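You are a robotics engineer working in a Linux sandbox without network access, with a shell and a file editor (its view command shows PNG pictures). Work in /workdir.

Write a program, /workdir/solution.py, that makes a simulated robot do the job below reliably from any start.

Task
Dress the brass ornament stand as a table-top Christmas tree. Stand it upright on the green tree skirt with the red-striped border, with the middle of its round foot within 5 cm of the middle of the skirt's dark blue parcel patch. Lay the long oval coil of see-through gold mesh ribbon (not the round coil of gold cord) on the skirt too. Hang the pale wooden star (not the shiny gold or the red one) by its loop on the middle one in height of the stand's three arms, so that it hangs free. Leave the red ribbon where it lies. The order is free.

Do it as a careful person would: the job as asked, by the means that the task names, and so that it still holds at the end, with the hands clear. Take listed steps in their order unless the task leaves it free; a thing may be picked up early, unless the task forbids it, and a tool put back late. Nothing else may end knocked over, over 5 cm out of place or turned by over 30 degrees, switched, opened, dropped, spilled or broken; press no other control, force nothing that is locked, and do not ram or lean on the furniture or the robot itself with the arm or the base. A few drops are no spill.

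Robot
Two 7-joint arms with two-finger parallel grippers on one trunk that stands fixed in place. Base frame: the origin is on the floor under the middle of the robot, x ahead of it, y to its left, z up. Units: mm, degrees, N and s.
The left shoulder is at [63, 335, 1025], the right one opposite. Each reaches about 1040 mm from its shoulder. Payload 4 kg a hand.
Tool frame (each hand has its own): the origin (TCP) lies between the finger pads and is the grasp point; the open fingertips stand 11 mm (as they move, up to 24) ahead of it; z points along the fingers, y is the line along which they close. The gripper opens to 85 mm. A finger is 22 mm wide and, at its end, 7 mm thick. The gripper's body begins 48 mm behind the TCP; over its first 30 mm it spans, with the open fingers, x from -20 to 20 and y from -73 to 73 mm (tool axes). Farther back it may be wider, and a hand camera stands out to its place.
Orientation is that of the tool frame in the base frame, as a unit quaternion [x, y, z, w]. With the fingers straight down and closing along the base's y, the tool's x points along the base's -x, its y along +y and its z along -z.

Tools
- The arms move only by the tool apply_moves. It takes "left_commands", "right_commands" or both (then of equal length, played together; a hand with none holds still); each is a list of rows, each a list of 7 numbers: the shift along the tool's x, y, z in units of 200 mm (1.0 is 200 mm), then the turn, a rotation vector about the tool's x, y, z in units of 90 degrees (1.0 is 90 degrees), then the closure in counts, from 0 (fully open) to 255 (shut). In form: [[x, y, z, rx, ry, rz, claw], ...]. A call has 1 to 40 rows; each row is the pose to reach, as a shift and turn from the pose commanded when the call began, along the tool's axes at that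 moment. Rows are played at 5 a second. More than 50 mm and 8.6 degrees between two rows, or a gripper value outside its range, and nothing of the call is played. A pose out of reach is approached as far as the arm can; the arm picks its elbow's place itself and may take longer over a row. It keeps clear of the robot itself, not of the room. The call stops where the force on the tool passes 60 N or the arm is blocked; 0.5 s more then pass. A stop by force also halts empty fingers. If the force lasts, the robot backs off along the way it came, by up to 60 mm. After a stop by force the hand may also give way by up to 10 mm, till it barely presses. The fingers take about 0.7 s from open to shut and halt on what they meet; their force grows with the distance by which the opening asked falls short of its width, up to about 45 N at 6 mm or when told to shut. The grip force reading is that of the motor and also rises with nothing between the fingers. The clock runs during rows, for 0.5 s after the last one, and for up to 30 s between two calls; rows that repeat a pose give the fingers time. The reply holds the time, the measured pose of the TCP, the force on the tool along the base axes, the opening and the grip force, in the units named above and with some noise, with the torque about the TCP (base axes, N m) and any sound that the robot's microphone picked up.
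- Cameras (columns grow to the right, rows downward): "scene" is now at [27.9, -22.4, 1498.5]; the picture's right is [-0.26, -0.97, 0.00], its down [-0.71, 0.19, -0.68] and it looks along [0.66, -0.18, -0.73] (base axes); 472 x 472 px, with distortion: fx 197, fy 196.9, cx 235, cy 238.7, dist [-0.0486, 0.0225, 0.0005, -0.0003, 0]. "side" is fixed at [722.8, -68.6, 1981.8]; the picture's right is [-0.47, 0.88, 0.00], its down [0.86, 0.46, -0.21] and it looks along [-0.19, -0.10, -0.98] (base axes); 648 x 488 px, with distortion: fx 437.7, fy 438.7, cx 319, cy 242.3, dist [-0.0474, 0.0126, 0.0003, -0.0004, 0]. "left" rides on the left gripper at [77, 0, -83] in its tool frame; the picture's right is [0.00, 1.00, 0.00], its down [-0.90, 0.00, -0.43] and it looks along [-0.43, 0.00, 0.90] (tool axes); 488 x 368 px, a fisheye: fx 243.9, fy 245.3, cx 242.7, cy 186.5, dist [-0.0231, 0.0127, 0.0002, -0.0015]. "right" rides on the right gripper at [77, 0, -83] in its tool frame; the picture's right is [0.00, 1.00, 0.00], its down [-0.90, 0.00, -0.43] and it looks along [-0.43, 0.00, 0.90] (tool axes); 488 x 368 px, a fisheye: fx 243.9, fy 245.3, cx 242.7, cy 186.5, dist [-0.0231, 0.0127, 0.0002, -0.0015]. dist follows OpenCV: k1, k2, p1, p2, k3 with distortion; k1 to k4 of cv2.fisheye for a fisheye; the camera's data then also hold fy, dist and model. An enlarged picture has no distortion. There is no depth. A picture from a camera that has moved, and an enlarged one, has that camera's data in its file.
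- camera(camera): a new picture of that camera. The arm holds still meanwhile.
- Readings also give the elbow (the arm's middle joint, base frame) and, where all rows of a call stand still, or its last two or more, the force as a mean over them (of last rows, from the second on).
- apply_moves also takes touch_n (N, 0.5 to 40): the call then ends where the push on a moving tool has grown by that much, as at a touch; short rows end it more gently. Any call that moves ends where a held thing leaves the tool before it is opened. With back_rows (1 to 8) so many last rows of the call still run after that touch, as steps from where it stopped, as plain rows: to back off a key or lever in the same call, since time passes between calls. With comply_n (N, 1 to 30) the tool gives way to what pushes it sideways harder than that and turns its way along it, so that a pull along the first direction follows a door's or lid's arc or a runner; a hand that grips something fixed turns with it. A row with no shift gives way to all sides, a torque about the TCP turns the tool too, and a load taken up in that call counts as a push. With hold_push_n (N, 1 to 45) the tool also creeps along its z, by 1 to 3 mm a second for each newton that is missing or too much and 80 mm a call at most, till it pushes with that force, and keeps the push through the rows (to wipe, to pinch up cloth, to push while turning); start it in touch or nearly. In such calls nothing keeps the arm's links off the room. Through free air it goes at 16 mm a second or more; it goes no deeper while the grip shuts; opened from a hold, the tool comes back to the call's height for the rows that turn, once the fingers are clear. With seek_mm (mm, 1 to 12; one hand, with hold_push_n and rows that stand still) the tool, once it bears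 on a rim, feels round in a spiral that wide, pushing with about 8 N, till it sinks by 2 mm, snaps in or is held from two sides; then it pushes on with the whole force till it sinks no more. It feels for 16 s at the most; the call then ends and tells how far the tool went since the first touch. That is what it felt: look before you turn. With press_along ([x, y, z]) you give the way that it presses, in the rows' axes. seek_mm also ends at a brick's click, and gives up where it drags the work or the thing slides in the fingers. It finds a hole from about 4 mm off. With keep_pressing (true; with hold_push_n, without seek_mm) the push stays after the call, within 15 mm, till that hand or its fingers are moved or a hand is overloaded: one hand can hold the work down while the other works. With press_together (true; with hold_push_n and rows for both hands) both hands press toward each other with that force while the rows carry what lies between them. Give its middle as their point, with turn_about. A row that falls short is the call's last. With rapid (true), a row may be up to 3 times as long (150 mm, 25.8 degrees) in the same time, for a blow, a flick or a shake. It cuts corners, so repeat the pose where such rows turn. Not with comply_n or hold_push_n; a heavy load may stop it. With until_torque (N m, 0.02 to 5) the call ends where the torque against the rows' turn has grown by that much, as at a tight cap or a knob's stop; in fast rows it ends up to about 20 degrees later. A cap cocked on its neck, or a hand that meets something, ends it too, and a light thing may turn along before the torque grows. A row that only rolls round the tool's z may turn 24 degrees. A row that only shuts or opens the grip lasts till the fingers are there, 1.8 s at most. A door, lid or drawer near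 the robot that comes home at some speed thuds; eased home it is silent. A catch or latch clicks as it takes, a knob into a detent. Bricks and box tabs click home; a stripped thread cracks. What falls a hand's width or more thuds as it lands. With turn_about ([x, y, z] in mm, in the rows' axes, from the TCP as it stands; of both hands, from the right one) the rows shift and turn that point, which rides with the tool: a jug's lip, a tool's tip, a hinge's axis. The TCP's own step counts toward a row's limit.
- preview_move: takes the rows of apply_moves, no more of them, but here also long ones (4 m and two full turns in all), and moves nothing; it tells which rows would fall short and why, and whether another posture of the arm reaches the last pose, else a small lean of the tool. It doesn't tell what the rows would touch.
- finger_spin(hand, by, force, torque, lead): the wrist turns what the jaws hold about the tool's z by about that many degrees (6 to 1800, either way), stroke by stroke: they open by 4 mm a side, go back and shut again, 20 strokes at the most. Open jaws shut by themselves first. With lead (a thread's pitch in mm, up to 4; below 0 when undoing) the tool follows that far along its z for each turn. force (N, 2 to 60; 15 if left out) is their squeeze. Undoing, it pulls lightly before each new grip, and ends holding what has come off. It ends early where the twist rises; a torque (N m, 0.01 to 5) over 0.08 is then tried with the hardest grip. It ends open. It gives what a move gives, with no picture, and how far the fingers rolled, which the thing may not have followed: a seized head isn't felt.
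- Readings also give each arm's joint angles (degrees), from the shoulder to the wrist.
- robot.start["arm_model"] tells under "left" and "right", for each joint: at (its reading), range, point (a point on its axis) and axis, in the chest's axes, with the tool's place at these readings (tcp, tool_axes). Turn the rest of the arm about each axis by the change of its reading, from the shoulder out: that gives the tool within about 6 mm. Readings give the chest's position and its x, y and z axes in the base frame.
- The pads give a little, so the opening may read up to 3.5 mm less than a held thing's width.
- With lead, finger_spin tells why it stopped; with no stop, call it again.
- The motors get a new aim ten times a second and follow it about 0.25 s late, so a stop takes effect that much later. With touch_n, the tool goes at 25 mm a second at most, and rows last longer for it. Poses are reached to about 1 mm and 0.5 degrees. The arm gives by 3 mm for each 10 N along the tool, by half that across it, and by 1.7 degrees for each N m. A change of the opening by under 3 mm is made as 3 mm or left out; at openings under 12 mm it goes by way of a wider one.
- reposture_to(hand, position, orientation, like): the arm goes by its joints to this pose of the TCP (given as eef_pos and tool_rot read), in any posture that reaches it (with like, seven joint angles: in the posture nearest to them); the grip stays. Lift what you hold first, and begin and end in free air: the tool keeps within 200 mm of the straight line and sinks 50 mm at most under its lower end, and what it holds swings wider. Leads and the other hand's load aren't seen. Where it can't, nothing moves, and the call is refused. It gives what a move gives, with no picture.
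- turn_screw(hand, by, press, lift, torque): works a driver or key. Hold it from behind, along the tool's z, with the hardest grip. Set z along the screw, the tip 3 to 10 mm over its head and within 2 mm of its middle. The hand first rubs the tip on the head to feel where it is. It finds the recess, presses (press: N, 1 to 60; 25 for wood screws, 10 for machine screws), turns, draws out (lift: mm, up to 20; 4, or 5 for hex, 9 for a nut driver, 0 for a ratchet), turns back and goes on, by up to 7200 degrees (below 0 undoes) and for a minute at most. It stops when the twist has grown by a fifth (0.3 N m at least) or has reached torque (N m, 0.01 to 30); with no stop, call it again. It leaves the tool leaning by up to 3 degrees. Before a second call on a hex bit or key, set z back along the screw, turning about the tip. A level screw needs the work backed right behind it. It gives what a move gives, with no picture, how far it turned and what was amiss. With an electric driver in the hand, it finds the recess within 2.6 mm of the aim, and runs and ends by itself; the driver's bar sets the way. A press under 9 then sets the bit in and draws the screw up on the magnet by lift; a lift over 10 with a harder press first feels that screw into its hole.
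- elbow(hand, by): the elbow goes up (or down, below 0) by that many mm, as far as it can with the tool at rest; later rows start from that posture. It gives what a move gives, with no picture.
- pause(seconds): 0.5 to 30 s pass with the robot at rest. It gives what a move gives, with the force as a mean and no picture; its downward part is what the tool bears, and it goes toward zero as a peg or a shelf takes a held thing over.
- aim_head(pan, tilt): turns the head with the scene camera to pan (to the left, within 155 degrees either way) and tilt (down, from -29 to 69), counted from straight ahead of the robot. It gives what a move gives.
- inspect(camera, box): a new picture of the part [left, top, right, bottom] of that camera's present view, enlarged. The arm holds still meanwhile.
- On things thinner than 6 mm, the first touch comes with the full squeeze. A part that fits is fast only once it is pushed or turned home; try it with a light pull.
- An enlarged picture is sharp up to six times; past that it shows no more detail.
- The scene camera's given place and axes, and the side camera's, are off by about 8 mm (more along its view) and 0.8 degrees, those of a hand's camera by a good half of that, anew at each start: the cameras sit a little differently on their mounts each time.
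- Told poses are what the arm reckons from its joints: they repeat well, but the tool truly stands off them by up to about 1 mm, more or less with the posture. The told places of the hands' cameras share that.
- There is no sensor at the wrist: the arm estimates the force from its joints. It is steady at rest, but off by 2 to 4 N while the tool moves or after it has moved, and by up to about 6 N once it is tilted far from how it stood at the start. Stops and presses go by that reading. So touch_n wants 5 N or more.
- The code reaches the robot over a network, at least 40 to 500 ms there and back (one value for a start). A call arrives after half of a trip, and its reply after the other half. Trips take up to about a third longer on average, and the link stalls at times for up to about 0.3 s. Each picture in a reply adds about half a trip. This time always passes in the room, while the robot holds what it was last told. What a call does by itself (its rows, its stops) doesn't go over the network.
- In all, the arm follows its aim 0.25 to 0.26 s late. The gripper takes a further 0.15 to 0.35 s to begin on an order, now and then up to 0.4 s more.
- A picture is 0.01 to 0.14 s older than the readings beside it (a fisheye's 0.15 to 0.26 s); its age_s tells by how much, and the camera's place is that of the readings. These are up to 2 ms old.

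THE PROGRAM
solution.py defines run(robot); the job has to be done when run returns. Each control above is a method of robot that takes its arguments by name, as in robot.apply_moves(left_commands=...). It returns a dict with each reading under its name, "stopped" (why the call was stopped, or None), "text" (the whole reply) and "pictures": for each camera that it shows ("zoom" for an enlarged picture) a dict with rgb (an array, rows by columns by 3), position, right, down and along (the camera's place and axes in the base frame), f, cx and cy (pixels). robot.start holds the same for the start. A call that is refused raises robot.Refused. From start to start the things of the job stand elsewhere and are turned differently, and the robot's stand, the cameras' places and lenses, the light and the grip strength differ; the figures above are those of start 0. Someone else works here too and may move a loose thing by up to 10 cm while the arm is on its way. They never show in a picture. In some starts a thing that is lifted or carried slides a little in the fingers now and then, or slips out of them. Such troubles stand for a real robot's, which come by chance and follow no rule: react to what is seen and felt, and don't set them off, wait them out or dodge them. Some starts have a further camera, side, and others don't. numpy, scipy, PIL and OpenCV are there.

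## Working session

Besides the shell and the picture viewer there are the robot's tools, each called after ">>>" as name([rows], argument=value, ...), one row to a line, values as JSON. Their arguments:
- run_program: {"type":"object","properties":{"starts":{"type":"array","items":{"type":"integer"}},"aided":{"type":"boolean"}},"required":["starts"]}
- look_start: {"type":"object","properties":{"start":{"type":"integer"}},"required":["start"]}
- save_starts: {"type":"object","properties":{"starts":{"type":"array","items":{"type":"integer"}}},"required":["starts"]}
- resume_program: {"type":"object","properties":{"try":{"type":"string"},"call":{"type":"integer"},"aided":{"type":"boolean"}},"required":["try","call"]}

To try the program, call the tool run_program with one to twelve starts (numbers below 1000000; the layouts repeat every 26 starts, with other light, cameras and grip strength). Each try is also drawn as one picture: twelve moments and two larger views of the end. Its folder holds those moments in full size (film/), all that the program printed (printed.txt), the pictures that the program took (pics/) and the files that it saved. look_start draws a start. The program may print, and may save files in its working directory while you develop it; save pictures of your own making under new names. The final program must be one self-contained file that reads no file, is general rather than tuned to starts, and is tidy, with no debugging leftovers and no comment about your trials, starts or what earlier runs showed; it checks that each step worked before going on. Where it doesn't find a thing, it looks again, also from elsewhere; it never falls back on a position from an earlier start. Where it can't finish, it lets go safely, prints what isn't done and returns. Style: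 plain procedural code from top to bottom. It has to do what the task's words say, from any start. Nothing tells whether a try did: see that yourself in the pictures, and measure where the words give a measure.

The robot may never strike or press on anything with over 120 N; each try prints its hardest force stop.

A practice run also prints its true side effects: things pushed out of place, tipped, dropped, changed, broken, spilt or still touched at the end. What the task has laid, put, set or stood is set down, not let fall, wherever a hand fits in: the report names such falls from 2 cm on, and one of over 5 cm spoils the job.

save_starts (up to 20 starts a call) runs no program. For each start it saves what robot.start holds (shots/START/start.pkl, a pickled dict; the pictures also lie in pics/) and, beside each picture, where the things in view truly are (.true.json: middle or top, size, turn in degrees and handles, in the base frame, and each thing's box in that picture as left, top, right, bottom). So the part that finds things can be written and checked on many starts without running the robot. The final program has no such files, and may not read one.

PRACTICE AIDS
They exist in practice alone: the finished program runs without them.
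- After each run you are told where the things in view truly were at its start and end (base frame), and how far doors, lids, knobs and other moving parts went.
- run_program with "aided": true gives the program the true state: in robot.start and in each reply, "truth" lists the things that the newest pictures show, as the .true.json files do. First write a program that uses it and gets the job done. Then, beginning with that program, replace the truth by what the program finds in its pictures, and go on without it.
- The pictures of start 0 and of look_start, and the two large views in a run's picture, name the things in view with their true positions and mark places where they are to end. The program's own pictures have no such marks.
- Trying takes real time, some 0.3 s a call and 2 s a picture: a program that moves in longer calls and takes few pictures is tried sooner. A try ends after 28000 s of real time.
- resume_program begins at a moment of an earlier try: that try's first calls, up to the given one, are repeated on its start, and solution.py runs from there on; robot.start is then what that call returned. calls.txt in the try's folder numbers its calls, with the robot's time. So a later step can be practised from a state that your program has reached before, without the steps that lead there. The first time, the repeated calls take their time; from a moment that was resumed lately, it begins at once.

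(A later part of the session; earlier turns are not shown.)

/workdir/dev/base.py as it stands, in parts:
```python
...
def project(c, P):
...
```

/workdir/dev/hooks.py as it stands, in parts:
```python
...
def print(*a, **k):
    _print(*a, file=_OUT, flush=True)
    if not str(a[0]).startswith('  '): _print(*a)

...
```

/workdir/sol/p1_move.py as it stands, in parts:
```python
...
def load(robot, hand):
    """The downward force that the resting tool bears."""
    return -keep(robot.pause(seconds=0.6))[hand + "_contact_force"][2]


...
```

```bash
cd /workdir; cat sol/p3_job.py
```

```text
# ---------------------------------------------------------------- looking round

def snap(robot, camera, around=None, radius=0.0):
    """A picture, and with it an enlarged one of the ball around a point if that gains detail."""
    pictures = [keep(robot.camera(camera=camera))["pictures"][camera]]
    if around is not None:
        whole = pictures[0]
        height, width = whole["rgb"].shape[:2]
        half = whole["f"] * np.arctan2(radius, np.linalg.norm(around - whole["position"]))
        middle = project(whole, around)
        box = np.clip(np.r_[middle - half, middle + half], 0, [width - 1, height - 1] * 2).astype(int)
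        if half < 150 and min(box[2:] - box[:2]) > 1.2 * half:
            pictures.append(keep(robot.inspect(camera=camera, box=box.tolist()))["pictures"]["zoom"])
    for picture in pictures:
        picture["hand"] = tool_pose(camera) + (now[camera + "_opening"],) if camera != "scene" else None
    return pictures


def viewpoints(target, bearings, dips, distance):
    """Tool poses from which the hand's camera sees a point from a distance, clear of the fingers."""
    bearings, dips = (a.ravel().astype(float) for a in np.meshgrid(bearings, dips))
    rots = aim(bearings, dips)
    return target - distance * aim(bearings, dips + 14)[:, :, 2] - rots @ CAMERA_AT, rots


def park(robot, hand):
    side = np.sign(shoulder(hand)[1])
    return go_to(robot, hand, shoulder(hand) + [250, 250 * side, 180], aim(25.0 * side, 70.0))


def survey_from(robot, hand, across):
    """A picture of the table from high up, so far to the left of the hand's shoulder."""
    places, rots = shoulder(hand) + [[330, across, 215]] * np.ones((3, 1)), aim(np.zeros(3), np.array([50.0, 55, 60]))
    go_to(robot, hand, places, rots)
    return snap(robot, hand)


def survey(robot):
    """Raise the hands and find the table's height, the skirt and, where they show, the other things."""
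    world["table"] = shoulder("left")[2] + 130
    for hand in ("right", "left"):
        shift_by(robot, hand, max(shoulder(hand)[2] + 200 - tool_pose(hand)[0][2], 1) * UP)
    pictures = []
    for spread in (0, 70, -70):
        for hand, across in (("right", -80), ("left", 30), ("left", -170), ("right", 120)):
            pictures += survey_from(robot, hand, across + spread)
        height = find_table(pictures)
        if height is not None:
            hidden, world["table"] = world["table"], height
            if find_skirt(pictures):
                world.update(stand=find_stand(pictures), coil=find_coil(pictures), star=find_star(pictures))
                return True
            world["table"] = hidden
    return False


def glance(robot, hand, name, enlarge=True):
    """Look for a thing near its last place from where the hand is; gives how far off that place it is."""
    finder, middle, radius = {"stand": (find_stand, 170, 270), "coil": (find_coil, 30, 260), "star": (find_star, 0, 130)}[name]
    last = world[name]
    found = finder(snap(robot, hand, last[:3] + middle * UP if enlarge else None, radius), last)
    if found is None:
        return np.inf
    world[name] = found
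    return np.linalg.norm(found[:2] - last[:2]) + abs(wrap(found[3] - last[3]))


def locate(robot, hand, name):
    """Look at a thing from near by; if it is not there, look from other sides and then over the whole table."""
    finder, middle, distance, dips = {"stand": (find_stand, 170, 480, (30, 40, 50)), "coil": (find_coil, 30, 380, (50, 60)),
                                      "star": (find_star, 0, 260, (60, 75, 90))}[name]
    for across in (0, 150, -150):
        if world[name] is not None:
            target, tried = world[name][:3] + middle * UP, []
            for _ in range(3):
                bearings = bearing_of(target - shoulder(hand)) + np.arange(-90, 91, 15)
                bearings = [b for b in bearings if all(abs(wrap(b - t)) > 35 for t in tried)]
                go_to(robot, hand, *viewpoints(target, bearings, dips, distance))
                tried.append(bearing_of(-tool_pose(hand)[1][:, 1]) - 90)
                off = glance(robot, hand, name)
                if off < 40 or off < np.inf and glance(robot, hand, name) < 40:
                    return True
        found = finder(survey_from(robot, hand, across))
        world[name] = world[name] if found is None else found
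    return False


# ---------------------------------------------------------------- the ribbon

def coil_gap(places):
    """The room between the coil and the stand's foot, were the foot at these places."""
    if world["coil"] is None:
        return np.full(np.shape(places)[:-1], 999.0)
    return coil_distance(world["coil"], places) - FOOT_RADIUS


def coil_margin(coil):
    """How far the coil stays inside the skirt's outline."""
    return min(cv2.pointPolygonTest(world["skirt"], end[:2].tolist(), True) for end in coil_axis(coil)) - COIL_OUTER


def ribbon_is_laid():
    return coil_margin(world["coil"]) > -20 and coil_gap(world["patch"]) > -15


def pinch_point(coil):
    """A point on the coil's left wall that takes in all its turns."""
    return coil[:3] + 50 * heading(coil[3]) + 43 * heading(coil[3] + 90) + 38 * UP


def ribbon_route(coil, bed):
    """The tool's places and bearings. The lifted coil droops, so it is drawn upright as it comes down."""
    take, leave, left = pinch_point(coil), pinch_point(bed), heading(bed[3] + 90)
    return [(take + 90 * UP, coil[3]), (take, coil[3]), (take + 140 * UP, coil[3]),
            (leave + 135 * UP - 60 * left, bed[3]), (leave + 80 * UP - 50 * left, bed[3]), (leave, bed[3]),
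            (leave + 120 * UP, bed[3])]


def plan_ribbon():
    """Choose a bed for the coil on the skirt, beside the patch, with the tool's dip and the arm's posture."""
    coil, plans = world["coil"], []
    for bearing in np.arange(-70.0, -14, 5):
        beside = world["patch"] + (FOOT_RADIUS + COIL_OUTER + 16) * heading(bearing - 90)
        beds = [np.r_[beside + t * heading(bearing), bearing] for t in range(-150, 200, 10)]
        bed = max(beds, key=coil_margin)
        for dip in (50.0, 60.0):
            route = ribbon_route(coil, bed)
            q, _ = postures("left", route[0][0], aim(coil[3], dip))
            if len(q):
                ease = rehearse("left", q, route, dip, stand_margin=0)
                merit = np.minimum(ease, 25) - 0.03 * np.abs(q - joints("left")).sum(1) - 0.05 * np.abs(q[:, 2])
                plans.append((merit.max() + 0.7 * min(coil_margin(bed), 22) + 0.1 * dip, ease[merit.argmax()], bed, dip, q[merit.argmax()]))
    plans = [plan for plan in plans if plan[1] > 2]
    return max(plans, key=lambda plan: plan[0])[2:] if plans else None


def carry_ribbon(robot):
    """Pinch the coil's wall and lay the coil on its bed; the hand ends open and above the table."""
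    plan = plan_ribbon()
    if plan is None or not travel(robot, "left", plan[2]):
        return False
    bed, dip, _ = plan
    if glance(robot, "left", "coil", enlarge=False) > 30:
        return False
    above, take, lift, over, low, leave, away = [(p, aim(b, dip)) for p, b in ribbon_route(world["coil"], bed)]
    held = glide(robot, "left", [above, take], speed=60) and set_grip(robot, "left", SHUT) > 1
    held = held and glide(robot, "left", [lift], speed=60) and now["left_opening"] > 1
    snap(robot, "left")
    held = held and glide(robot, "left", [over], speed=110) and now["left_opening"] > 1
    snap(robot, "left")
    held = held and glide(robot, "left", [low, leave], speed=55)
    place, rot = tool_pose("left")
    if not held and now["left_opening"] > 1:
        move(robot, "left", np.r_[place[:2], leave[0][2]], speed=40, touch=8)
    bearing = bearing_of(-rot[:, 1]) - 90
    world["coil"] = np.r_[place - pinch_point(np.r_[0, 0, 0, bearing]), bearing]
    world["coil"][2] = bed[2]
    set_grip(robot, "left", 80)
    move(robot, "left", np.r_[place[:2], away[0][2]], speed=80)
    set_grip(robot, "left", OPEN)
    return held


def lay_ribbon(robot):
    for attempt in range(TRIES + 1):
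        if not locate(robot, "left", "coil"):
            return False
        if ribbon_is_laid() or attempt == TRIES:
            return ribbon_is_laid()
        carry_ribbon(robot)


# ---------------------------------------------------------------- the stand

POLE_GRIP, POLE_DIP = 85.0, 22.0
HANG_DIP, HANG_REACH, HANG_START = 5.0, 70.0, 150.0


def hang_pose(stand, reach, loop=HELD_LOOP):
    """The tool pose that puts the held loop round the middle arm's line, so far from the pole."""
    rot = aim(stand[..., 3] + 180, HANG_DIP, -HELD_TURN)
    centre = stand[..., :3] + (STAND_ARMS[1][1] + ARM_TIP[1] / 2) * UP + reach * heading(stand[..., 3])
    return centre - rot @ loop, rot


def hang_postures(stands):
    """Postures from which the star can be hung on these stands: which stand, and with what ease."""
    q, index = postures("right", *hang_pose(stands, HANG_START))
    route = [(hang_pose(stands[index], r)[0], stands[index, 3] + 180) for r in (HANG_START, HANG_REACH, HANG_START + 30)]
    return q, index, rehearse("right", q, route, HANG_DIP, -HELD_TURN)


def stand_spot():
    """Where the foot is to go: the patch's middle, or a little off it where the coil is in the way."""
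    spots = world["patch"] + np.vstack([r * heading(np.arange(0.0, 360, 15)) for r in range(0, 31, 3)])
    return spots[np.argmax(np.minimum(coil_gap(spots), 22) - 0.5 * np.linalg.norm(spots - world["patch"], axis=1))]


def stand_is_placed():
    return np.linalg.norm(world["stand"][:2] - world["patch"][:2]) < 38


def arm_is_in_reach():
    return hang_postures(world["stand"][None])[2].max(initial=0) > 12


def stand_route(foot, spot, takes, leaves):
    """The tool's places and bearings, for rows of bearings. The foot stays low except over the coil."""
    line = foot + np.linspace(0, 1, 21)[:, None] * (spot - foot)
    gaps = coil_gap(line)
    height = SKIRT_THICK + COIL_HEIGHT + 25 if gaps[1:-1].min() < min(10, gaps[0], gaps[-1]) - 2 else 30
    share = np.clip(np.argmax(gaps < 25) - 1, 0, 20) / 20
    grip, raised = POLE_GRIP * UP + 0 * heading(takes), np.r_[0, 0, world["table"] + height]
    return [(foot + grip - 150 * aim(takes, 10.0)[..., 2], takes), (foot + grip, takes), (foot + grip + 25 * UP, takes),
            ((foot + share * (spot - foot)) * [1, 1, 0] + raised + grip, takes + share * (leaves - takes)),
            (spot * [1, 1, 0] + raised + grip, leaves), (spot + grip + 20 * UP, leaves), (spot + grip, leaves),
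            (spot + grip - 150 * aim(leaves, 10.0)[..., 2], leaves)]


def plan_stand(spot):
    """Choose the bearings along which the hand takes and leaves the stand, and the arm's first posture."""
    stand, turns = world["stand"], np.arange(0.0, 360, 10)
    _, index, ease = hang_postures(np.c_[np.tile(spot, (36, 1)), turns])
    hang_ease = np.array([min(ease[index == k].max(initial=0), 35) for k in range(36)])
    sure = (hang_ease + np.minimum(np.roll(hang_ease, 1), np.roll(hang_ease, -1))) / 2
    worth = sure + 20 * (hang_ease > 14) - 0.1 * np.abs(wrap(turns - turns[np.argmax(sure)]))
    takes = bearing_of(stand[:3] - shoulder("right")) + np.arange(-70.0, 71, 10)
    takes = takes[np.abs(wrap(takes + 180 - stand[3] - STAND_ARMS[0][0])) > 55]
    q, index = postures("right", stand_route(stand[:3], spot, takes, takes)[0][0], aim(takes, POLE_DIP), each=10)
    leaves = bearing_of(spot - shoulder("right")) + np.arange(-60.0, 61, 10)
    free = clearance("right", q, 0) > 8
    q, takes, leaves = np.repeat(q[free], 13, axis=0), np.repeat(takes[index[free]], 13), np.tile(leaves, free.sum())
    if not len(q):
        return None
    ease = rehearse("right", q, stand_route(stand[:3], spot, takes, leaves), POLE_DIP)
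    merit = (np.minimum(ease, 22) + np.interp(stand[3] + leaves - takes, turns, worth, period=360)
             - 0.02 * np.abs(leaves - takes) - 0.02 * np.abs(q - joints("right")).sum(1) - 100 * (ease < 6))
    best = np.argmax(merit)
    return (takes[best], leaves[best], q[best]) if ease[best] >= 6 else None


def holds_pole():
    return 6 < now["right_opening"] < 20


def carry_stand(robot):
    """Take the stand by its pole and stand it on the patch; the hand ends open and drawn back."""
    spot = stand_spot()
    plan = plan_stand(spot)
    if plan is None or not travel(robot, "right", plan[2]):
        return False
    take, leave, _ = plan
    rot = aim(take, POLE_DIP)
    ready = glance(robot, "right", "stand", enlarge=False) < 30
    ready = ready and move(robot, "right", world["stand"][:3] + POLE_GRIP * UP - 70 * aim(take, 10.0)[:, 2], rot, speed=80)
    ready = ready and glance(robot, "right", "stand", enlarge=False) < 15
    foot = world["stand"][:3]
    _, grip, lift, rise, over, low, down, _ = [(p, aim(b, POLE_DIP)) for p, b in stand_route(foot, spot, take, leave)]
    held = ready and move(robot, "right", *grip, speed=35, touch=8) and set_grip(robot, "right", SHUT) and holds_pole()
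    if held:
        held = glide(robot, "right", [lift], speed=40) and holds_pole()
        snap(robot, "right")
        held = held and glide(robot, "right", [rise, over], speed=120) and holds_pole()
        snap(robot, "right")
        held = held and glide(robot, "right", [low], speed=60) and holds_pole()
        snap(robot, "right")
        if holds_pole():
            move(robot, "right", np.r_[tool_pose("right")[0][:2], down[0][2] - 25], speed=15, touch=7)
        place, rot = tool_pose("right")
        world["stand"] = np.r_[place[:2], spot[2], world["stand"][3] + bearing_of(rot[:, 2]) - take]
    set_grip(robot, "right", OPEN)
    back = aim(bearing_of(tool_pose("right")[1][:, 2]), 10.0)[:, 2]
    shift_by(robot, "right", -max(150 - np.linalg.norm((world["stand"][:3] - tool_pose("right")[0])[:2]), 1) * back, speed=90)
    return held


def place_stand(robot):
    for attempt in range(TRIES + 1):
        if not locate(robot, "right", "stand"):
            return False
        if stand_is_placed() and arm_is_in_reach() or attempt == TRIES:
            return stand_is_placed()
        carry_stand(robot)


# ---------------------------------------------------------------- the star

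def holds_star():
    return 60 < now["right_opening"] < 82


def pick_star(robot):
    """Take the lying star from above between a point and the opposite side, with its loop under the camera."""
    def pose(height):
        rot = aim(world["star"][3] + HELD_TURN, 90.0)
        return world["star"][:3] - rot @ (HELD_STAR * [1, 1, 0]) + height * UP, rot

    if not (locate(robot, "right", "star") and go_to(robot, "right", *pose(130))):
        return False
    for height, allowed in ((55, 40), (35, 12)):
        if glance(robot, "right", "star") > allowed or not move(robot, "right", *pose(height), speed=80):
            shift_by(robot, "right", (pose(130)[0][2] - tool_pose("right")[0][2] + 1) * UP)
            return False
    move(robot, "right", *pose(-5), speed=12, touch=6)
    shift_by(robot, "right", 4.5 * UP, speed=30)
    set_grip(robot, "right", SHUT)
    if holds_star() and move(robot, "right", *pose(110), speed=70) and holds_star():
        return True
    set_grip(robot, "right", OPEN)
    move(robot, "right", *pose(130))
    return False


def thread_star(robot):
    """Bring the held star's loop over the middle arm's tip and along the arm, lower it and let go."""
    q, _, ease = hang_postures(world["stand"][None])
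    if not travel(robot, "right", q, np.where(ease > 5, comfort("right", q) + 0.5 * np.minimum(ease, 20), -np.inf), True):
        return False
    for reach in (135, 120):
        pictures = snap(robot, "right", tool_pose("right")[0] + tool_pose("right")[1] @ (HELD_LOOP + [-15, -5, 0]), 60)
        loop = find_held_loop(pictures) if holds_star() else None
        if loop is None or not move(robot, "right", *hang_pose(world["stand"], reach, loop), speed=40):
            return False
    snap(robot, "right")
    if not move(robot, "right", *hang_pose(world["stand"], HANG_REACH, loop), speed=30, touch=6):
        return False
    snap(robot, "right")
    shift_by(robot, "right", -(LOOP_RADIUS - ARM_RADIUS + ARM_TIP[1] / 2 - 3) * UP, speed=20)
    snap(robot, "right")
    set_grip(robot, "right", OPEN)
    return shift_by(robot, "right", (HANG_START + 30 - HANG_REACH) * heading(world["stand"][3]), speed=60)


def hang_star(robot):
    for _ in range(TRIES):
        if pick_star(robot) and thread_star(robot):
            for k in range(3):
                snap(robot, "right")
                robot.pause(seconds=1.3)
            return True
        set_grip(robot, "right", OPEN)
    return False


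# ---------------------------------------------------------------- the job

def run(robot):
    keep(robot.start)
    learn_arms(robot.start)
    now["left grip"] = now["right grip"] = OPEN
    if not survey(robot):
        print("Nothing is done: the skirt was not found.")
        return
    park(robot, "right")
    print("ribbon", lay_ribbon(robot))
    park(robot, "left")
    print("stand", place_stand(robot))
    print("star", hang_star(robot))
    locate(robot, "right", "stand")
    park(robot, "right")
```

```bash
cd /workdir; cat dev/stub_see.py dev/hooks.py dev/base.py dev/vis.py; ls runs
```

```text
def project(c, P):
    P = np.asarray(P, float) - c['position']
    x, y, z = P @ c['right'], P @ c['down'], P @ c['along']
    k = c.get('dist')
    if c.get('model') == 'fisheye':
        r = np.hypot(x, y) + 1e-12; t = np.arctan2(r, z); t2 = t * t
        s = t * (1 + t2 * (k[0] + t2 * (k[1] + t2 * (k[2] + t2 * k[3])))) / r
        u, v = x * s, y * s
    else:
        u, v = x / z, y / z
    return np.stack([c['cx'] + c['f'] * u, c['cy'] + c.get('fy', c['f']) * v], -1)
def find_table(pictures): return 760.
def find_skirt(pictures):
    c = np.array(_TRUE['tree skirt']['centre'], float)
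    apex = c + [249, 245, 0]
    pts = np.vstack([apex + 560 * heading(np.arange(180., 271, 5)), apex + 80 * heading(np.array([270., 180]))])
    world['skirt'] = pts[:, :2].astype(np.float32); world['patch'] = np.r_[c[:2] + [-34, 84], 770]
    return True
def find_stand(pictures, near=None):
    st = _TRUE['brass ornament stand']
    return np.array([*(np.array(st['centre']) + 17.5 * heading(st['yaw']))[:2], st['foot_top_z'][0], st['yaw'] + 115])
def find_star(pictures, near=None):
    t = _TRUE['wooden star ornament']; b = wrap(t['yaw'] + 90)
    return np.r_[np.array(t['centre']) * [1, 1, 0] + 760 * UP - 23 * heading(b), b]
def find_coil(pictures, near=None):
    t = _TRUE['gold wired mesh ribbon']; c = np.array(t['corners'])[:, :2]
    d = c - c.mean(0); v = np.linalg.svd(d)[2][0]; v = v * np.sign(v[0])
    return np.r_[t['centre'][:2], 760, bearing_of(v)]
def find_held_loop(pictures):
    t = _TRUE['wooden star ornament']; p, R = tool_pose('right')
    print('      held star centre in tool', R.T @ (t['centre'] - p), t['yaw'], t['tilt'])
    return HELD_LOOP


# ======================= development hooks =======================
import traceback as _tb, pickle as _pickle, time as _time
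np.set_printoptions(precision=1, suppress=True, linewidth=200)
_LOG = []
_OUT = open('trace.txt', 'w'); _print = print
def print(*a, **k):
    _print(*a, file=_OUT, flush=True)
    if not str(a[0]).startswith('  '): _print(*a)

_TRUE = {}
class _Spy:
    def __init__(self, robot):
        self._r = robot; self.Refused = robot.Refused; self.start = robot.start; self.n = 0
        self._truth(robot.start)
    def _truth(self, r):
        for t in r.get('truth', []) or []:
            old = _TRUE.get(t['name'])
            if old and 'centre' in t and t['name'] in ('brass ornament stand', 'wooden star ornament', 'gold wired mesh ribbon', 'tree skirt') and np.linalg.norm(np.array(old['centre']) - t['centre']) > 3:
                print('      ## TRUE', self.n, t['name'], old['centre'], '->', t['centre'], t.get('yaw'), t.get('tilt'))
            _TRUE[t['name']] = t
    def __getattr__(self, name):
        f = getattr(self._r, name)
        def call(**kw):
            try:
                r = f(**kw)
            except self._r.Refused as e:
                print('   REFUSED', name, e); raise
            self.n += 1
            self._truth(r)
            hand = kw.get('hand') or ('left' if 'left_commands' in kw else 'right' if 'right_commands' in kw else None)
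            if hand and name != 'preview_move':
                extra = [l for l in r['text'].split('\n') if l.split(':')[0] not in r and 'allow a turn' not in l]
                print('   #%d t%.0f %s %s p%s q%s F%s o%.1f/%.0f %s %s' % (self.n, r['t'], name[:6], hand[0], np.round(r[hand + '_eef_pos']).astype(int).tolist(), np.round(r[hand + '_joint angles']).astype(int).tolist(), r[hand + '_contact_force'], r[hand + '_opening'], r[hand + '_grip_force'], r['stopped'] or '', ' | '.join(extra)[:200]))
            if r.get('pictures'):
                pic = dict(list(r['pictures'].values())[0])
                pic['rgb'] = cv2.imencode('.png', pic['rgb'])[1]
                _LOG.append(dict(n=self.n, tag=[f.name for f in _tb.extract_stack()[3:-1] if f.name not in ('run','_run_code','_run_module_code','run_path','<module>')], kw=kw, pic=pic, truth={k: v for k, v in _TRUE.items()}, seen=[t['name'] for t in r.get('truth', []) or []],
                                 now={k: v for k, v in now.items() if k.startswith(('left_', 'right_'))}, world={k: (np.copy(v) if v is not None else None) for k, v in world.items()}))
            return r
        return call
_run = run
def run(robot):
    t0 = _time.process_time()
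    try:
        _run(_Spy(robot))
    finally:
        _pickle.dump(_LOG, open('log.pkl', 'wb'))
        print('cpu %.0f s' % (_time.process_time() - t0))
import numpy as np, cv2, pickle
from scipy.spatial.transform import Rotation as Rot, Slerp

S = {}
def note(r):
    S['r'] = r
    return r
def pose(hand):
    r = S['r']
    return np.array(r[hand + '_eef_pos'], float), Rot.from_quat(r[hand + '_tool_rot']).as_matrix()
def frame(z, x):
    z = np.array(z, float); z /= np.linalg.norm(z)
    x = np.array(x, float); x = x - z * (x @ z); x /= np.linalg.norm(x)
    return np.stack([x, np.cross(z, x), z], 1)
GRIP = {'left': 0, 'right': 0}
def rows_to(hand, p, R, step=40., turn=7., grip=None):
    p0, R0 = pose(hand)
    d = R0.T @ (np.array(p, float) - p0); w = Rot.from_matrix(R0.T @ R).as_rotvec(degrees=True)
    n = int(max(1, np.ceil(np.linalg.norm(d) / step), np.ceil(np.linalg.norm(w) / turn)))
    g = GRIP[hand] if grip is None else grip
    return [[*(d * k / n / 200), *(w * k / n / 90), g] for k in range(1, n + 1)]
def move(robot, hand, p, R=None, step=40., turn=7., **kw):
    if R is None: R = pose(hand)[1]
    while True:
        rows = rows_to(hand, p, R, step, turn)
        r = note(robot.apply_moves(**{hand + '_commands': [list(map(float, x)) for x in rows[:40]]}, **kw))
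        if len(rows) <= 40 or r['stopped']: break
    q, Q = pose(hand)
    print('move', hand, np.round(p), '->', q, 'ang err %.1f' % np.degrees(Rot.from_matrix(Q.T @ R).magnitude()), r['stopped'], r[hand+'_contact_force'], r[hand + '_joint angles'], 'open', r[hand+'_opening'])
    return r
def grip(robot, hand, g):
    GRIP[hand] = g
    r = note(robot.apply_moves(**{hand + '_commands': [[0, 0, 0, 0, 0, 0, g]] * 3}))
    print('grip', hand, g, r[hand + '_opening'], r[hand + '_grip_force'], r[hand+'_contact_force'])
    return r
def project(c, P):
    P = np.asarray(P, float) - c['position']
    x, y, z = P @ c['right'], P @ c['down'], P @ c['along']
    k = c.get('dist')
    if c.get('model') == 'fisheye':
        r = np.hypot(x, y) + 1e-12; t = np.arctan2(r, z); t2 = t * t
        s = t * (1 + t2 * (k[0] + t2 * (k[1] + t2 * (k[2] + t2 * k[3])))) / r
        u, v = x * s, y * s
    else:
        u, v = x / z, y / z
        if k is not None:
            r2 = u * u + v * v; s = 1 + r2 * (k[0] + r2 * (k[1] + r2 * k[4]))
            u, v = u * s + 2 * k[2] * u * v + k[3] * (r2 + 2 * u * u), v * s + k[2] * (r2 + 2 * v * v) + 2 * k[3] * u * v
    return np.stack([c['cx'] + c['f'] * u, c['cy'] + c.get('fy', c['f']) * v], -1)
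def truth(r, name):
    for t in r.get('truth', []):
        if t['name'] == name: return t
import numpy as np, json, cv2
from PIL import Image
import sys; sys.path.insert(0,'/workdir/dev')
from base import project
def load(f):
    c=json.load(open(f[:-4]+'.json'))
    c={k:(np.array(v) if isinstance(v,list) else v) for k,v in c.items()}
    c['rgb']=np.array(Image.open(f).convert('RGB')); return c
def rays(c,uv):
    uv=np.asarray(uv,float)
    x=(uv[...,0]-c['cx'])/c['f']; y=(uv[...,1]-c['cy'])/c.get('fy',c['f'])
    k=c.get('dist')
    if c.get('model')=='fisheye':
        rd=np.hypot(x,y)+1e-12; t=rd.copy()
        for _ in range(6):
            t2=t*t; t=rd/(1+t2*(k[0]+t2*(k[1]+t2*(k[2]+t2*k[3]))))
        d=np.stack([x/rd*np.sin(t),y/rd*np.sin(t),np.cos(t)],-1)
    else:
        u,v=x,y
        if k is not None:
            for _ in range(8):
                r2=u*u+v*v; s=1+r2*(k[0]+r2*(k[1]+r2*k[4]))
                u,v=(x-2*k[2]*u*v-k[3]*(r2+2*u*u))/s,(y-k[2]*(r2+2*v*v)-2*k[3]*u*v)/s
        d=np.stack([u,v,np.ones_like(u)],-1)
    d=d@np.stack([c['right'],c['down'],c['along']])
    return d/np.linalg.norm(d,axis=-1,keepdims=True)
def onz(c,uv,z):
    d=rays(c,uv); return c['position']+d*((z-c['position'][2])/d[...,2])[...,None]
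def tri(obs):
    A=np.zeros((3,3));b=np.zeros(3)
    for c,uv in obs:
        d=rays(c,uv); P=np.eye(3)-np.outer(d,d); A+=P; b+=P@c['position']
    X=np.linalg.solve(A,b)
    return X,[np.linalg.norm(np.cross(rays(c,uv),X-c['position'])) for c,uv in obs]
def rectify(c,x0,x1,y0,y1,z,res):
    X,Y=np.meshgrid(np.arange(x1,x0,-res),np.arange(y1,y0,-res),indexing='ij')
    uv=project(c,np.stack([X,Y,np.full_like(X,z)],-1)).astype(np.float32)
    return cv2.remap(c['rgb'],uv[...,0],uv[...,1],cv2.INTER_CUBIC)
def grid(im,x1,y1,res,step):
    im=im.copy()
    for x in np.arange(np.floor(x1/step)*step,x1-im.shape[0]*res,-step):
        r=int(round((x1-x)/res)); im[r,::4]=(0,255,255); cv2.putText(im,'%d'%x,(0,r),0,0.35,(0,0,255),1)
    for y in np.arange(np.floor(y1/step)*step,y1-im.shape[1]*res,-step):
        r=int(round((y1-y)/res)); im[::4,r]=(0,255,255); cv2.putText(im,'%d'%y,(r,10),0,0.35,(0,0,255),1)
    return im
003_start0
004_start0
005_start2
006_start20
007_start20
008_start0
008_start3
008_start5
009_start12
010_start0
011_start0
011_start2
011_start4
011_start5
012_start27
012_start29
012_start32
012_start33
012_start34
012_start35
012_start36
012_start37
012_start39
012_start42
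012_start43
012_start47
013_start27
013_start34
013_start36
013_start48
```

View /workdir/start0/pics/000_scene.png

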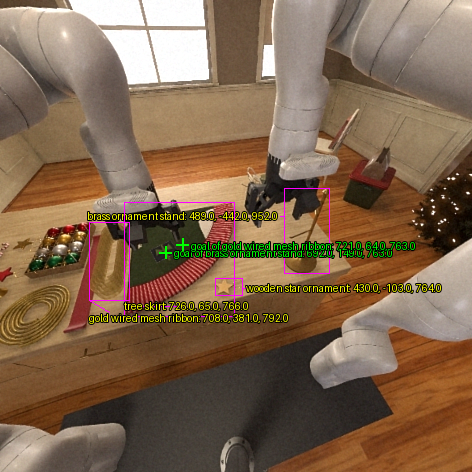

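View /workdir/start0/pics/000_side.png

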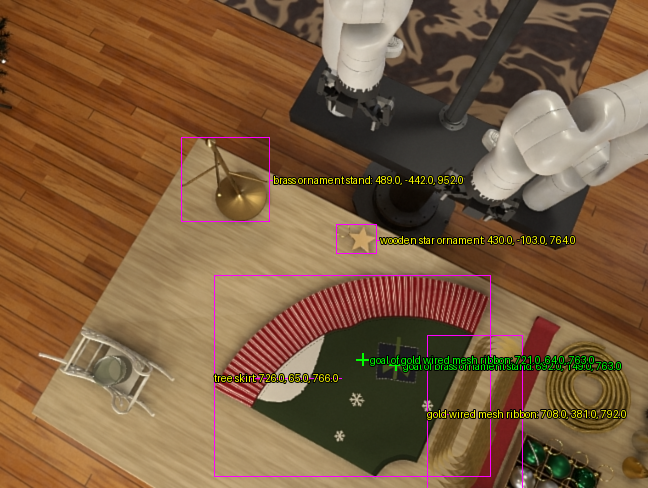

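```bash
cd /workdir; cat > dev/logs.py <<'EOF'
import pickle, glob, cv2, numpy as np
from scipy.spatial.transform import Rotation
def read(run):
    L = pickle.load(open(run + '/log.pkl', 'rb'))
    for e in L:
        p = e['pic']
        p['rgb'] = cv2.imdecode(p['rgb'], cv2.IMREAD_COLOR)
        cam = e['kw'].get('camera')
        e['cam'] = cam; e['zoom'] = 'box' in e['kw']
        if cam in ('left', 'right'):
            n = e['now']
            p['hand'] = (np.array(n[cam + '_eef_pos'], float), Rotation.from_quat(n[cam + '_tool_rot']).as_matrix(), n[cam + '_opening'])
        else: p['hand'] = None
    return L
EOF
python3 - <<'EOF'
import sys; sys.path.insert(0,'dev')
from logs import *
L = read('runs/012_start29')
for i,e in enumerate(L): print(i, e['n'], e['cam'], e['zoom'], e['tag'], e['pic']['rgb'].shape, np.round(e['pic']['position']), round(e['pic']['f']))
print({k:(v if k!='rgb' else None) for k,v in L[0]['pic'].items()})
print(L[-1]['truth'].keys())
EOF
cat dev/cat.py
```

```text
0 8 right False ['survey', 'survey_from', 'snap'] (368, 488, 3) [ 412. -415. 1350.] 244
1 12 left False ['survey', 'survey_from', 'snap'] (368, 488, 3) [ 418.  364. 1351.] 244
2 15 left False ['survey', 'survey_from', 'snap'] (368, 488, 3) [ 409.  164. 1352.] 244
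3 18 right False ['survey', 'survey_from', 'snap'] (368, 488, 3) [ 403. -216. 1352.] 244
4 22 left False ['lay_ribbon', 'locate', 'glance', 'snap'] (368, 488, 3) [ 559.  346. 1155.] 244
5 23 left True ['lay_ribbon', 'locate', 'glance', 'snap'] (488, 488, 3) [ 559.  346. 1155.] 264
6 26 left False ['lay_ribbon', 'carry_ribbon', 'glance', 'snap'] (368, 488, 3) [732. 425. 998.] 244
7 30 left False ['lay_ribbon', 'carry_ribbon', 'snap'] (368, 488, 3) [ 733.  425. 1048.] 244
8 32 left False ['lay_ribbon', 'carry_ribbon', 'snap'] (368, 488, 3) [ 721. -112. 1052.] 244
9 39 left False ['lay_ribbon', 'locate', 'glance', 'snap'] (368, 488, 3) [ 566.  -49. 1166.] 244
10 40 left True ['lay_ribbon', 'locate', 'glance', 'snap'] (488, 488, 3) [ 566.  -50. 1166.] 265
11 45 right False ['place_stand', 'locate', 'glance', 'snap'] (368, 488, 3) [ 384. -344. 1361.] 244
12 46 right True ['place_stand', 'locate', 'glance', 'snap'] (488, 488, 3) [ 385. -345. 1361.] 342
13 51 right False ['place_stand', 'carry_stand', 'glance', 'snap'] (368, 488, 3) [ 474. -197.  974.] 244
14 53 right False ['place_stand', 'carry_stand', 'glance', 'snap'] (368, 488, 3) [ 522. -259.  959.] 244
15 57 right False ['place_stand', 'carry_stand', 'snap'] (368, 488, 3) [ 566. -313.  972.] 244
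16 59 right False ['place_stand', 'carry_stand', 'snap'] (368, 488, 3) [ 620.  108. 1046.] 244
17 61 right False ['place_stand', 'carry_stand', 'snap'] (368, 488, 3) [620. 109. 977.] 244
18 67 right False ['place_stand', 'locate', 'glance', 'snap'] (368, 488, 3) [ 425.  -30. 1328.] 244
19 68 right True ['place_stand', 'locate', 'glance', 'snap'] (488, 488, 3) [ 426.  -30. 1328.] 341
20 70 right False ['hang_star', 'pick_star', 'locate', 'glance', 'snap'] (368, 488, 3) [ 417.  -32. 1012.] 244
21 71 right True ['hang_star', 'pick_star', 'locate', 'glance', 'snap'] (488, 488, 3) [ 417.  -32. 1013.] 397
22 77 right False ['hang_star', 'pick_star', 'glance', 'snap'] (368, 488, 3) [ 380. -140.  973.] 244
23 78 right True ['hang_star', 'pick_star', 'glance', 'snap'] (488, 488, 3) [ 380. -140.  973.] 329
24 80 right False ['hang_star', 'pick_star', 'glance', 'snap'] (368, 488, 3) [ 380. -140.  898.] 244
25 90 right False ['hang_star', 'thread_star', 'snap'] (368, 488, 3) [ 588.  -90. 1041.] 244
26 91 right True ['hang_star', 'thread_star', 'snap'] (488, 488, 3) [ 588.  -90. 1041.] 300
27 93 right False ['hang_star', 'thread_star', 'snap'] (368, 488, 3) [ 592.  -74. 1040.] 244
28 94 right True ['hang_star', 'thread_star', 'snap'] (488, 488, 3) [ 592.  -75. 1040.] 302
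29 96 right False ['hang_star', 'thread_star', 'snap'] (368, 488, 3) [ 594.  -61. 1040.] 244
30 98 right False ['hang_star', 'thread_star', 'snap'] (368, 488, 3) [ 606.  -13. 1041.] 244
31 100 right False ['hang_star', 'thread_star', 'snap'] (368, 488, 3) [ 606.  -13. 1023.] 244
32 103 right False ['hang_star', 'snap'] (368, 488, 3) [ 581. -120. 1024.] 244
33 105 right False ['hang_star', 'snap'] (368, 488, 3) [ 581. -120. 1024.] 244
34 107 right False ['hang_star', 'snap'] (368, 488, 3) [ 581. -120. 1024.] 244
35 110 right False ['locate', 'glance', 'snap'] (368, 488, 3) [ 523. -174. 1274.] 244
36 111 right True ['locate', 'glance', 'snap'] (488, 488, 3) [ 523. -174. 1274.] 342
{'position': array([ 412.1, -415.4, 1350.2]), 'right': array([-3.e-04, -1.e+00,  6.e-04]), 'down': array([-9.967e-01,  3.000e-04, -8.060e-02]), 'along': array([ 8.060e-02, -6.000e-04, -9.967e-01]), 'f': 243.9, 'cx': 242.7, 'cy': 186.5, 'fy': 245.3, 'dist': array([-0.0231,  0.0127,  0.0002, -0.0015]), 'model': 'fisheye', 'age_s': 0.255, 'rgb': None, 'hand': (array([ 386.8, -413.9, 1239.6]), array([[ 8.64900270e-01,  1.93053858e-03,  5.01940031e-01],
       [ 1.93053858e-03, -9.99998002e-01,  5.19606658e-04],
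       [ 5.01940031e-01,  5.19606658e-04, -8.64902269e-01]]), 85.1)}
dict_keys(['brass ornament stand', 'tree skirt', 'gold wired mesh ribbon', 'wooden star ornament', 'middle arm of the stand', 'red ribbon', 'banded green bauble', 'banded silver bauble', 'matte green bauble', 'gold cord garland', 'banded gold bauble', 'matte silver bauble', 'banded red bauble', 'matte gold bauble', 'divided bauble box', 'matte red bauble', 'shiny green bauble', 'right back drawer', 'glass candle cup', 'wire sleigh', 'middle back drawer'])
import sys, numpy as np, cv2
from PIL import Image
out=sys.argv[1]; nc=int(sys.argv[2]); fs=sys.argv[3:]
import os
W=int(os.environ.get('W',400)); H=int(os.environ.get('H',W*3//4))
nr=(len(fs)+nc-1)//nc
M=np.zeros((nr*H,nc*W,3),np.uint8)
for k,f in enumerate(fs):
    im=np.array(Image.open(f).convert('RGB')); s=min(W/im.shape[1],H/im.shape[0])
    im=cv2.resize(im,(int(im.shape[1]*s),int(im.shape[0]*s)),interpolation=cv2.INTER_AREA)
    cv2.putText(im,f.split('/')[1].split('_')[-1]+' '+f.split('/')[-1][:-4],(5,15),0,0.5,(0,255,255),1)
    M[k//nc*H:k//nc*H+im.shape[0],k%nc*W:k%nc*W+im.shape[1]]=im
Image.fromarray(M).save('view/'+out+'.png'); print(M.shape)
```

```bash
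cd /workdir; cat >> dev/logs.py <<'EOF'
from PIL import Image
def montage(ims, nc, out, W=400, H=None, labels=None):
    H = H or W * 3 // 4
    nr = (len(ims) + nc - 1) // nc
    M = np.zeros((nr * H, nc * W, 3), np.uint8)
    for k, im in enumerate(ims):
        if im.ndim == 2: im = np.stack([im] * 3, -1)
        im = np.ascontiguousarray(np.clip(im, 0, 255).astype(np.uint8))
        s = min(W / im.shape[1], H / im.shape[0])
        im = cv2.resize(im, (int(im.shape[1] * s), int(im.shape[0] * s)), interpolation=cv2.INTER_AREA if s < 1 else cv2.INTER_LINEAR)
        if labels: cv2.putText(im, str(labels[k]), (5, 15), 0, 0.5, (0, 255, 255), 1)
        M[k // nc * H:k // nc * H + im.shape[0], k % nc * W:k % nc * W + im.shape[1]] = im
    Image.fromarray(M).save('view/' + out + '.png')
EOF
python3 - <<'EOF'
import sys; sys.path.insert(0,'dev')
from logs import *
L = read('runs/012_start29')
idx=[0,1,2,3,4,6,9,11,13,14,18,20]
montage([L[i]['pic']['rgb'] for i in idx],3,'a',488,368,idx)
idx=[21,22,23,24,25,26,27,29,30,31,32,35]
montage([L[i]['pic']['rgb'] for i in idx],3,'b',488,368,idx)
EOF
```

```text
(no output)
```

View /workdir/view/a.png

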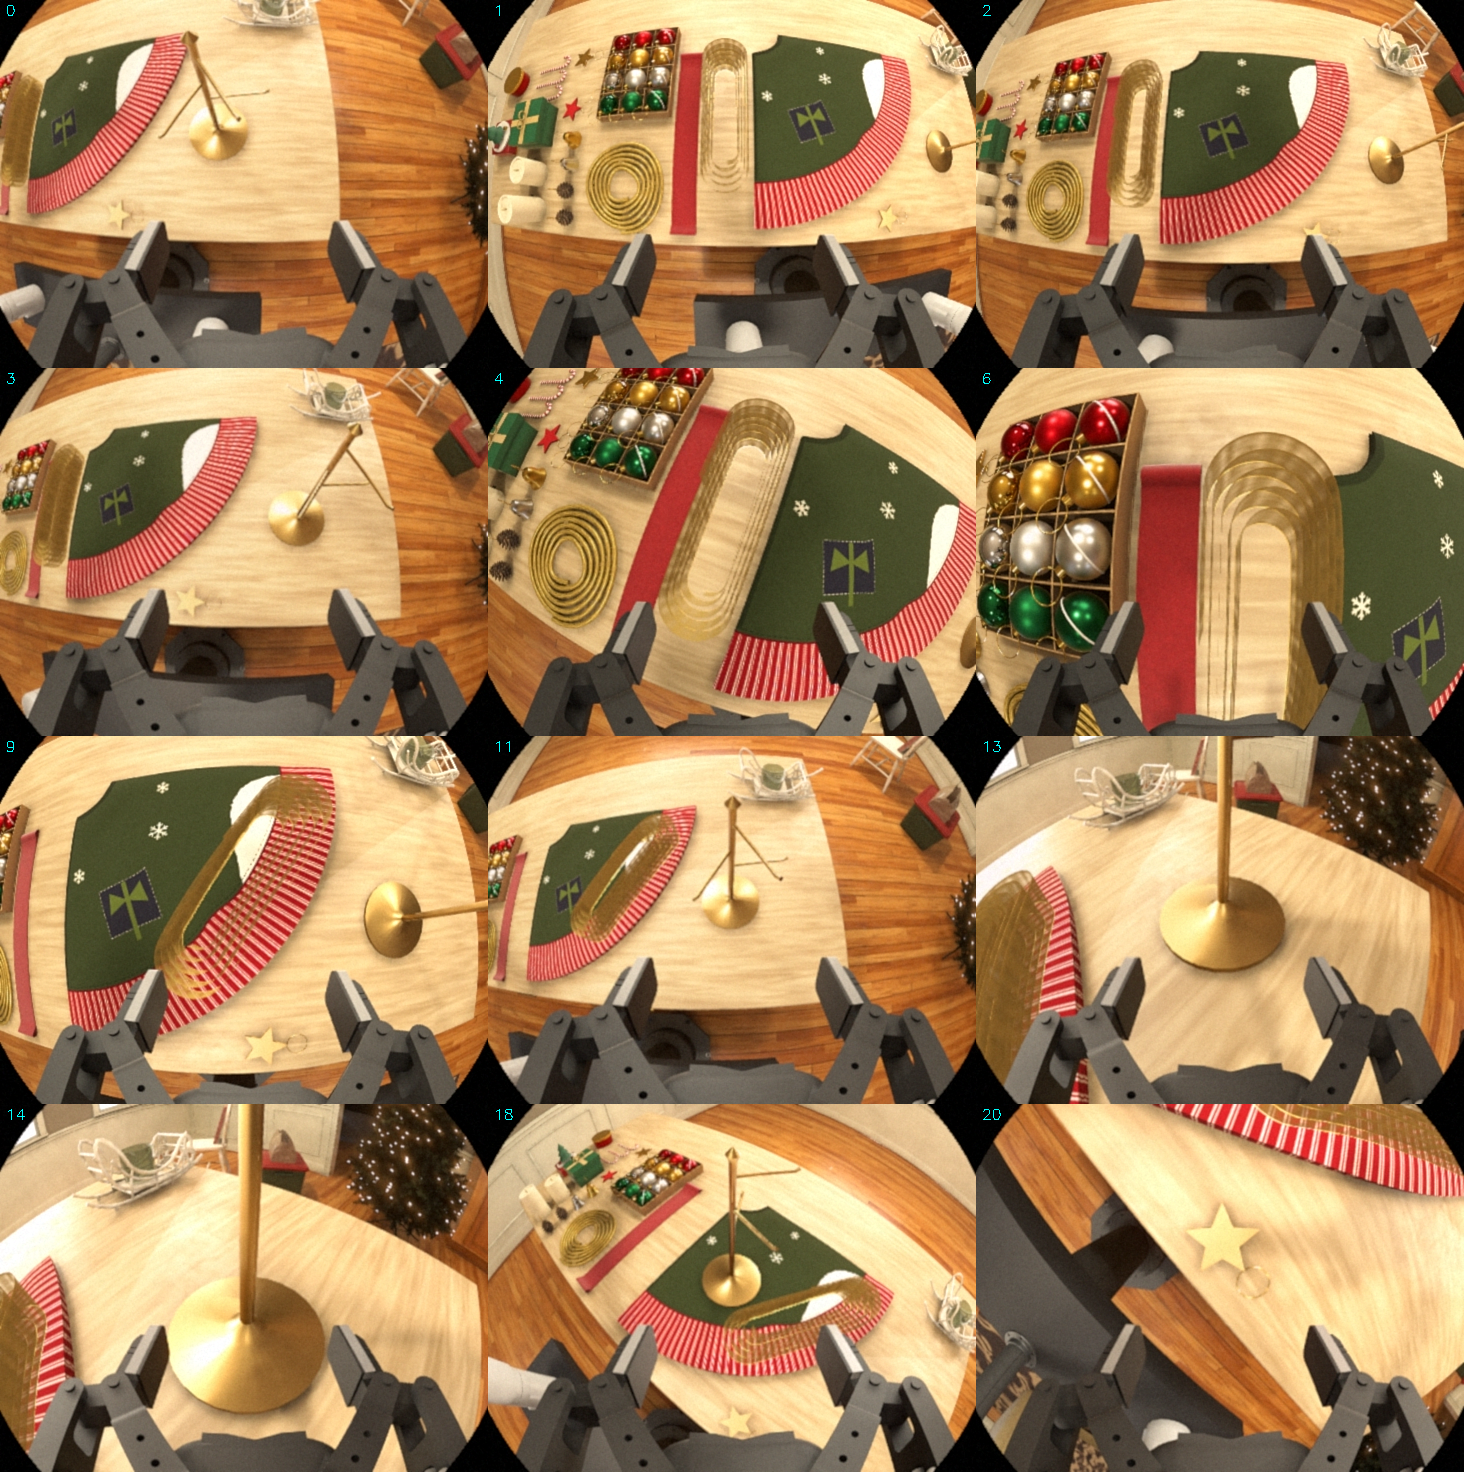

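View /workdir/view/b.png

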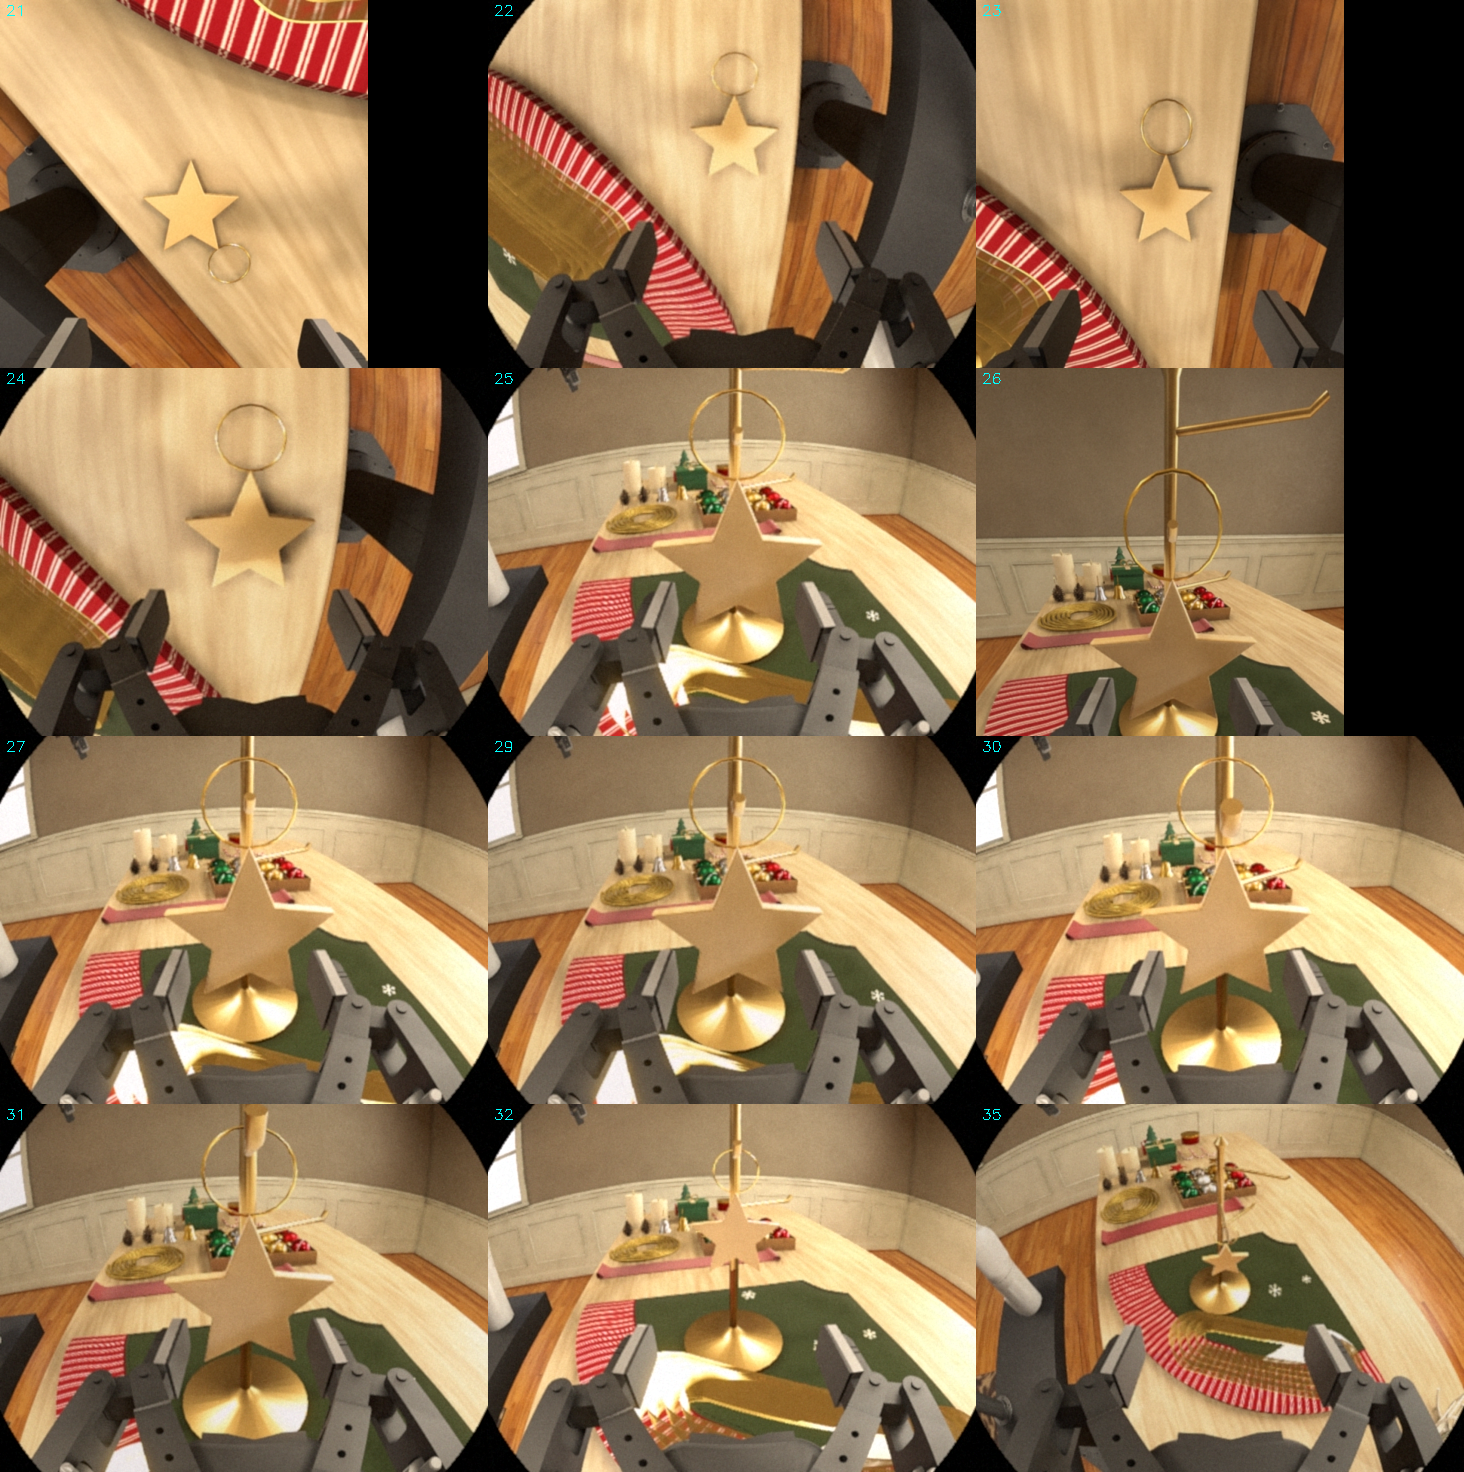

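```bash
cd /workdir; python3 - <<'EOF'
import sys; sys.path.insert(0,'dev')
from logs import *
from base import project
import glob
runs=sorted(glob.glob('runs/012_*'))
ims=[]
for r in runs[:4]:
    L=read(r)
    e=[e for e in L if 'carry_stand' in e['tag']][0]
    p=e['pic']; tcp,R,o=p['hand']
    print(r,o,R.T@(p['position']-tcp),R.T@p['along'],p['f'],p['fy'],p['cx'],p['cy'],p['dist'])
    s=4
    im=cv2.resize(p['rgb'][200:,50:440],None,fx=s,fy=s,interpolation=cv2.INTER_CUBIC)
    im=(255*(im/255.)**0.6).astype(np.uint8)
    for sg in (1,-1):
        for y in (42.5,49.5):
            P=np.array([[11,y*sg,-27],[11,y*sg,10.5],[-11,y*sg,10.5],[-11,y*sg,-27],[11,y*sg,-27]])
            uv=(project(p,tcp+P@R.T)-[50,200]+0.5)*s-0.5
            cv2.polylines(im,[np.round(uv).astype(np.int32)],False,(0,255,0),1)
    ims.append(im)
montage(ims[:2],1,'a',1560,672)
EOF
```

```text
runs/012_start27 85.2 [ 76.47307753  -1.69154002 -82.10595048] [-0.42985453 -0.0018314   0.9029298 ] 243.9 245.3 242.7 186.5 [-0.0231  0.0127  0.0002 -0.0015]
runs/012_start29 85.1 [ 76.88586678   0.88598176 -81.92721481] [-4.28517192e-01  2.01392586e-04  9.03603069e-01] 243.9 245.3 242.7 186.5 [-0.0231  0.0127  0.0002 -0.0015]
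runs/012_start32 85.1 [ 75.93833786  -1.01687278 -84.88129837] [-0.43115221  0.00233687  0.90229065] 243.9 245.3 242.7 186.5 [-0.0231  0.0127  0.0002 -0.0015]
runs/012_start33 85.2 [ 76.37623944   1.47883848 -83.67779327] [-0.43079853 -0.00263404  0.90244365] 243.9 245.3 242.7 186.5 [-0.0231  0.0127  0.0002 -0.0015]
```

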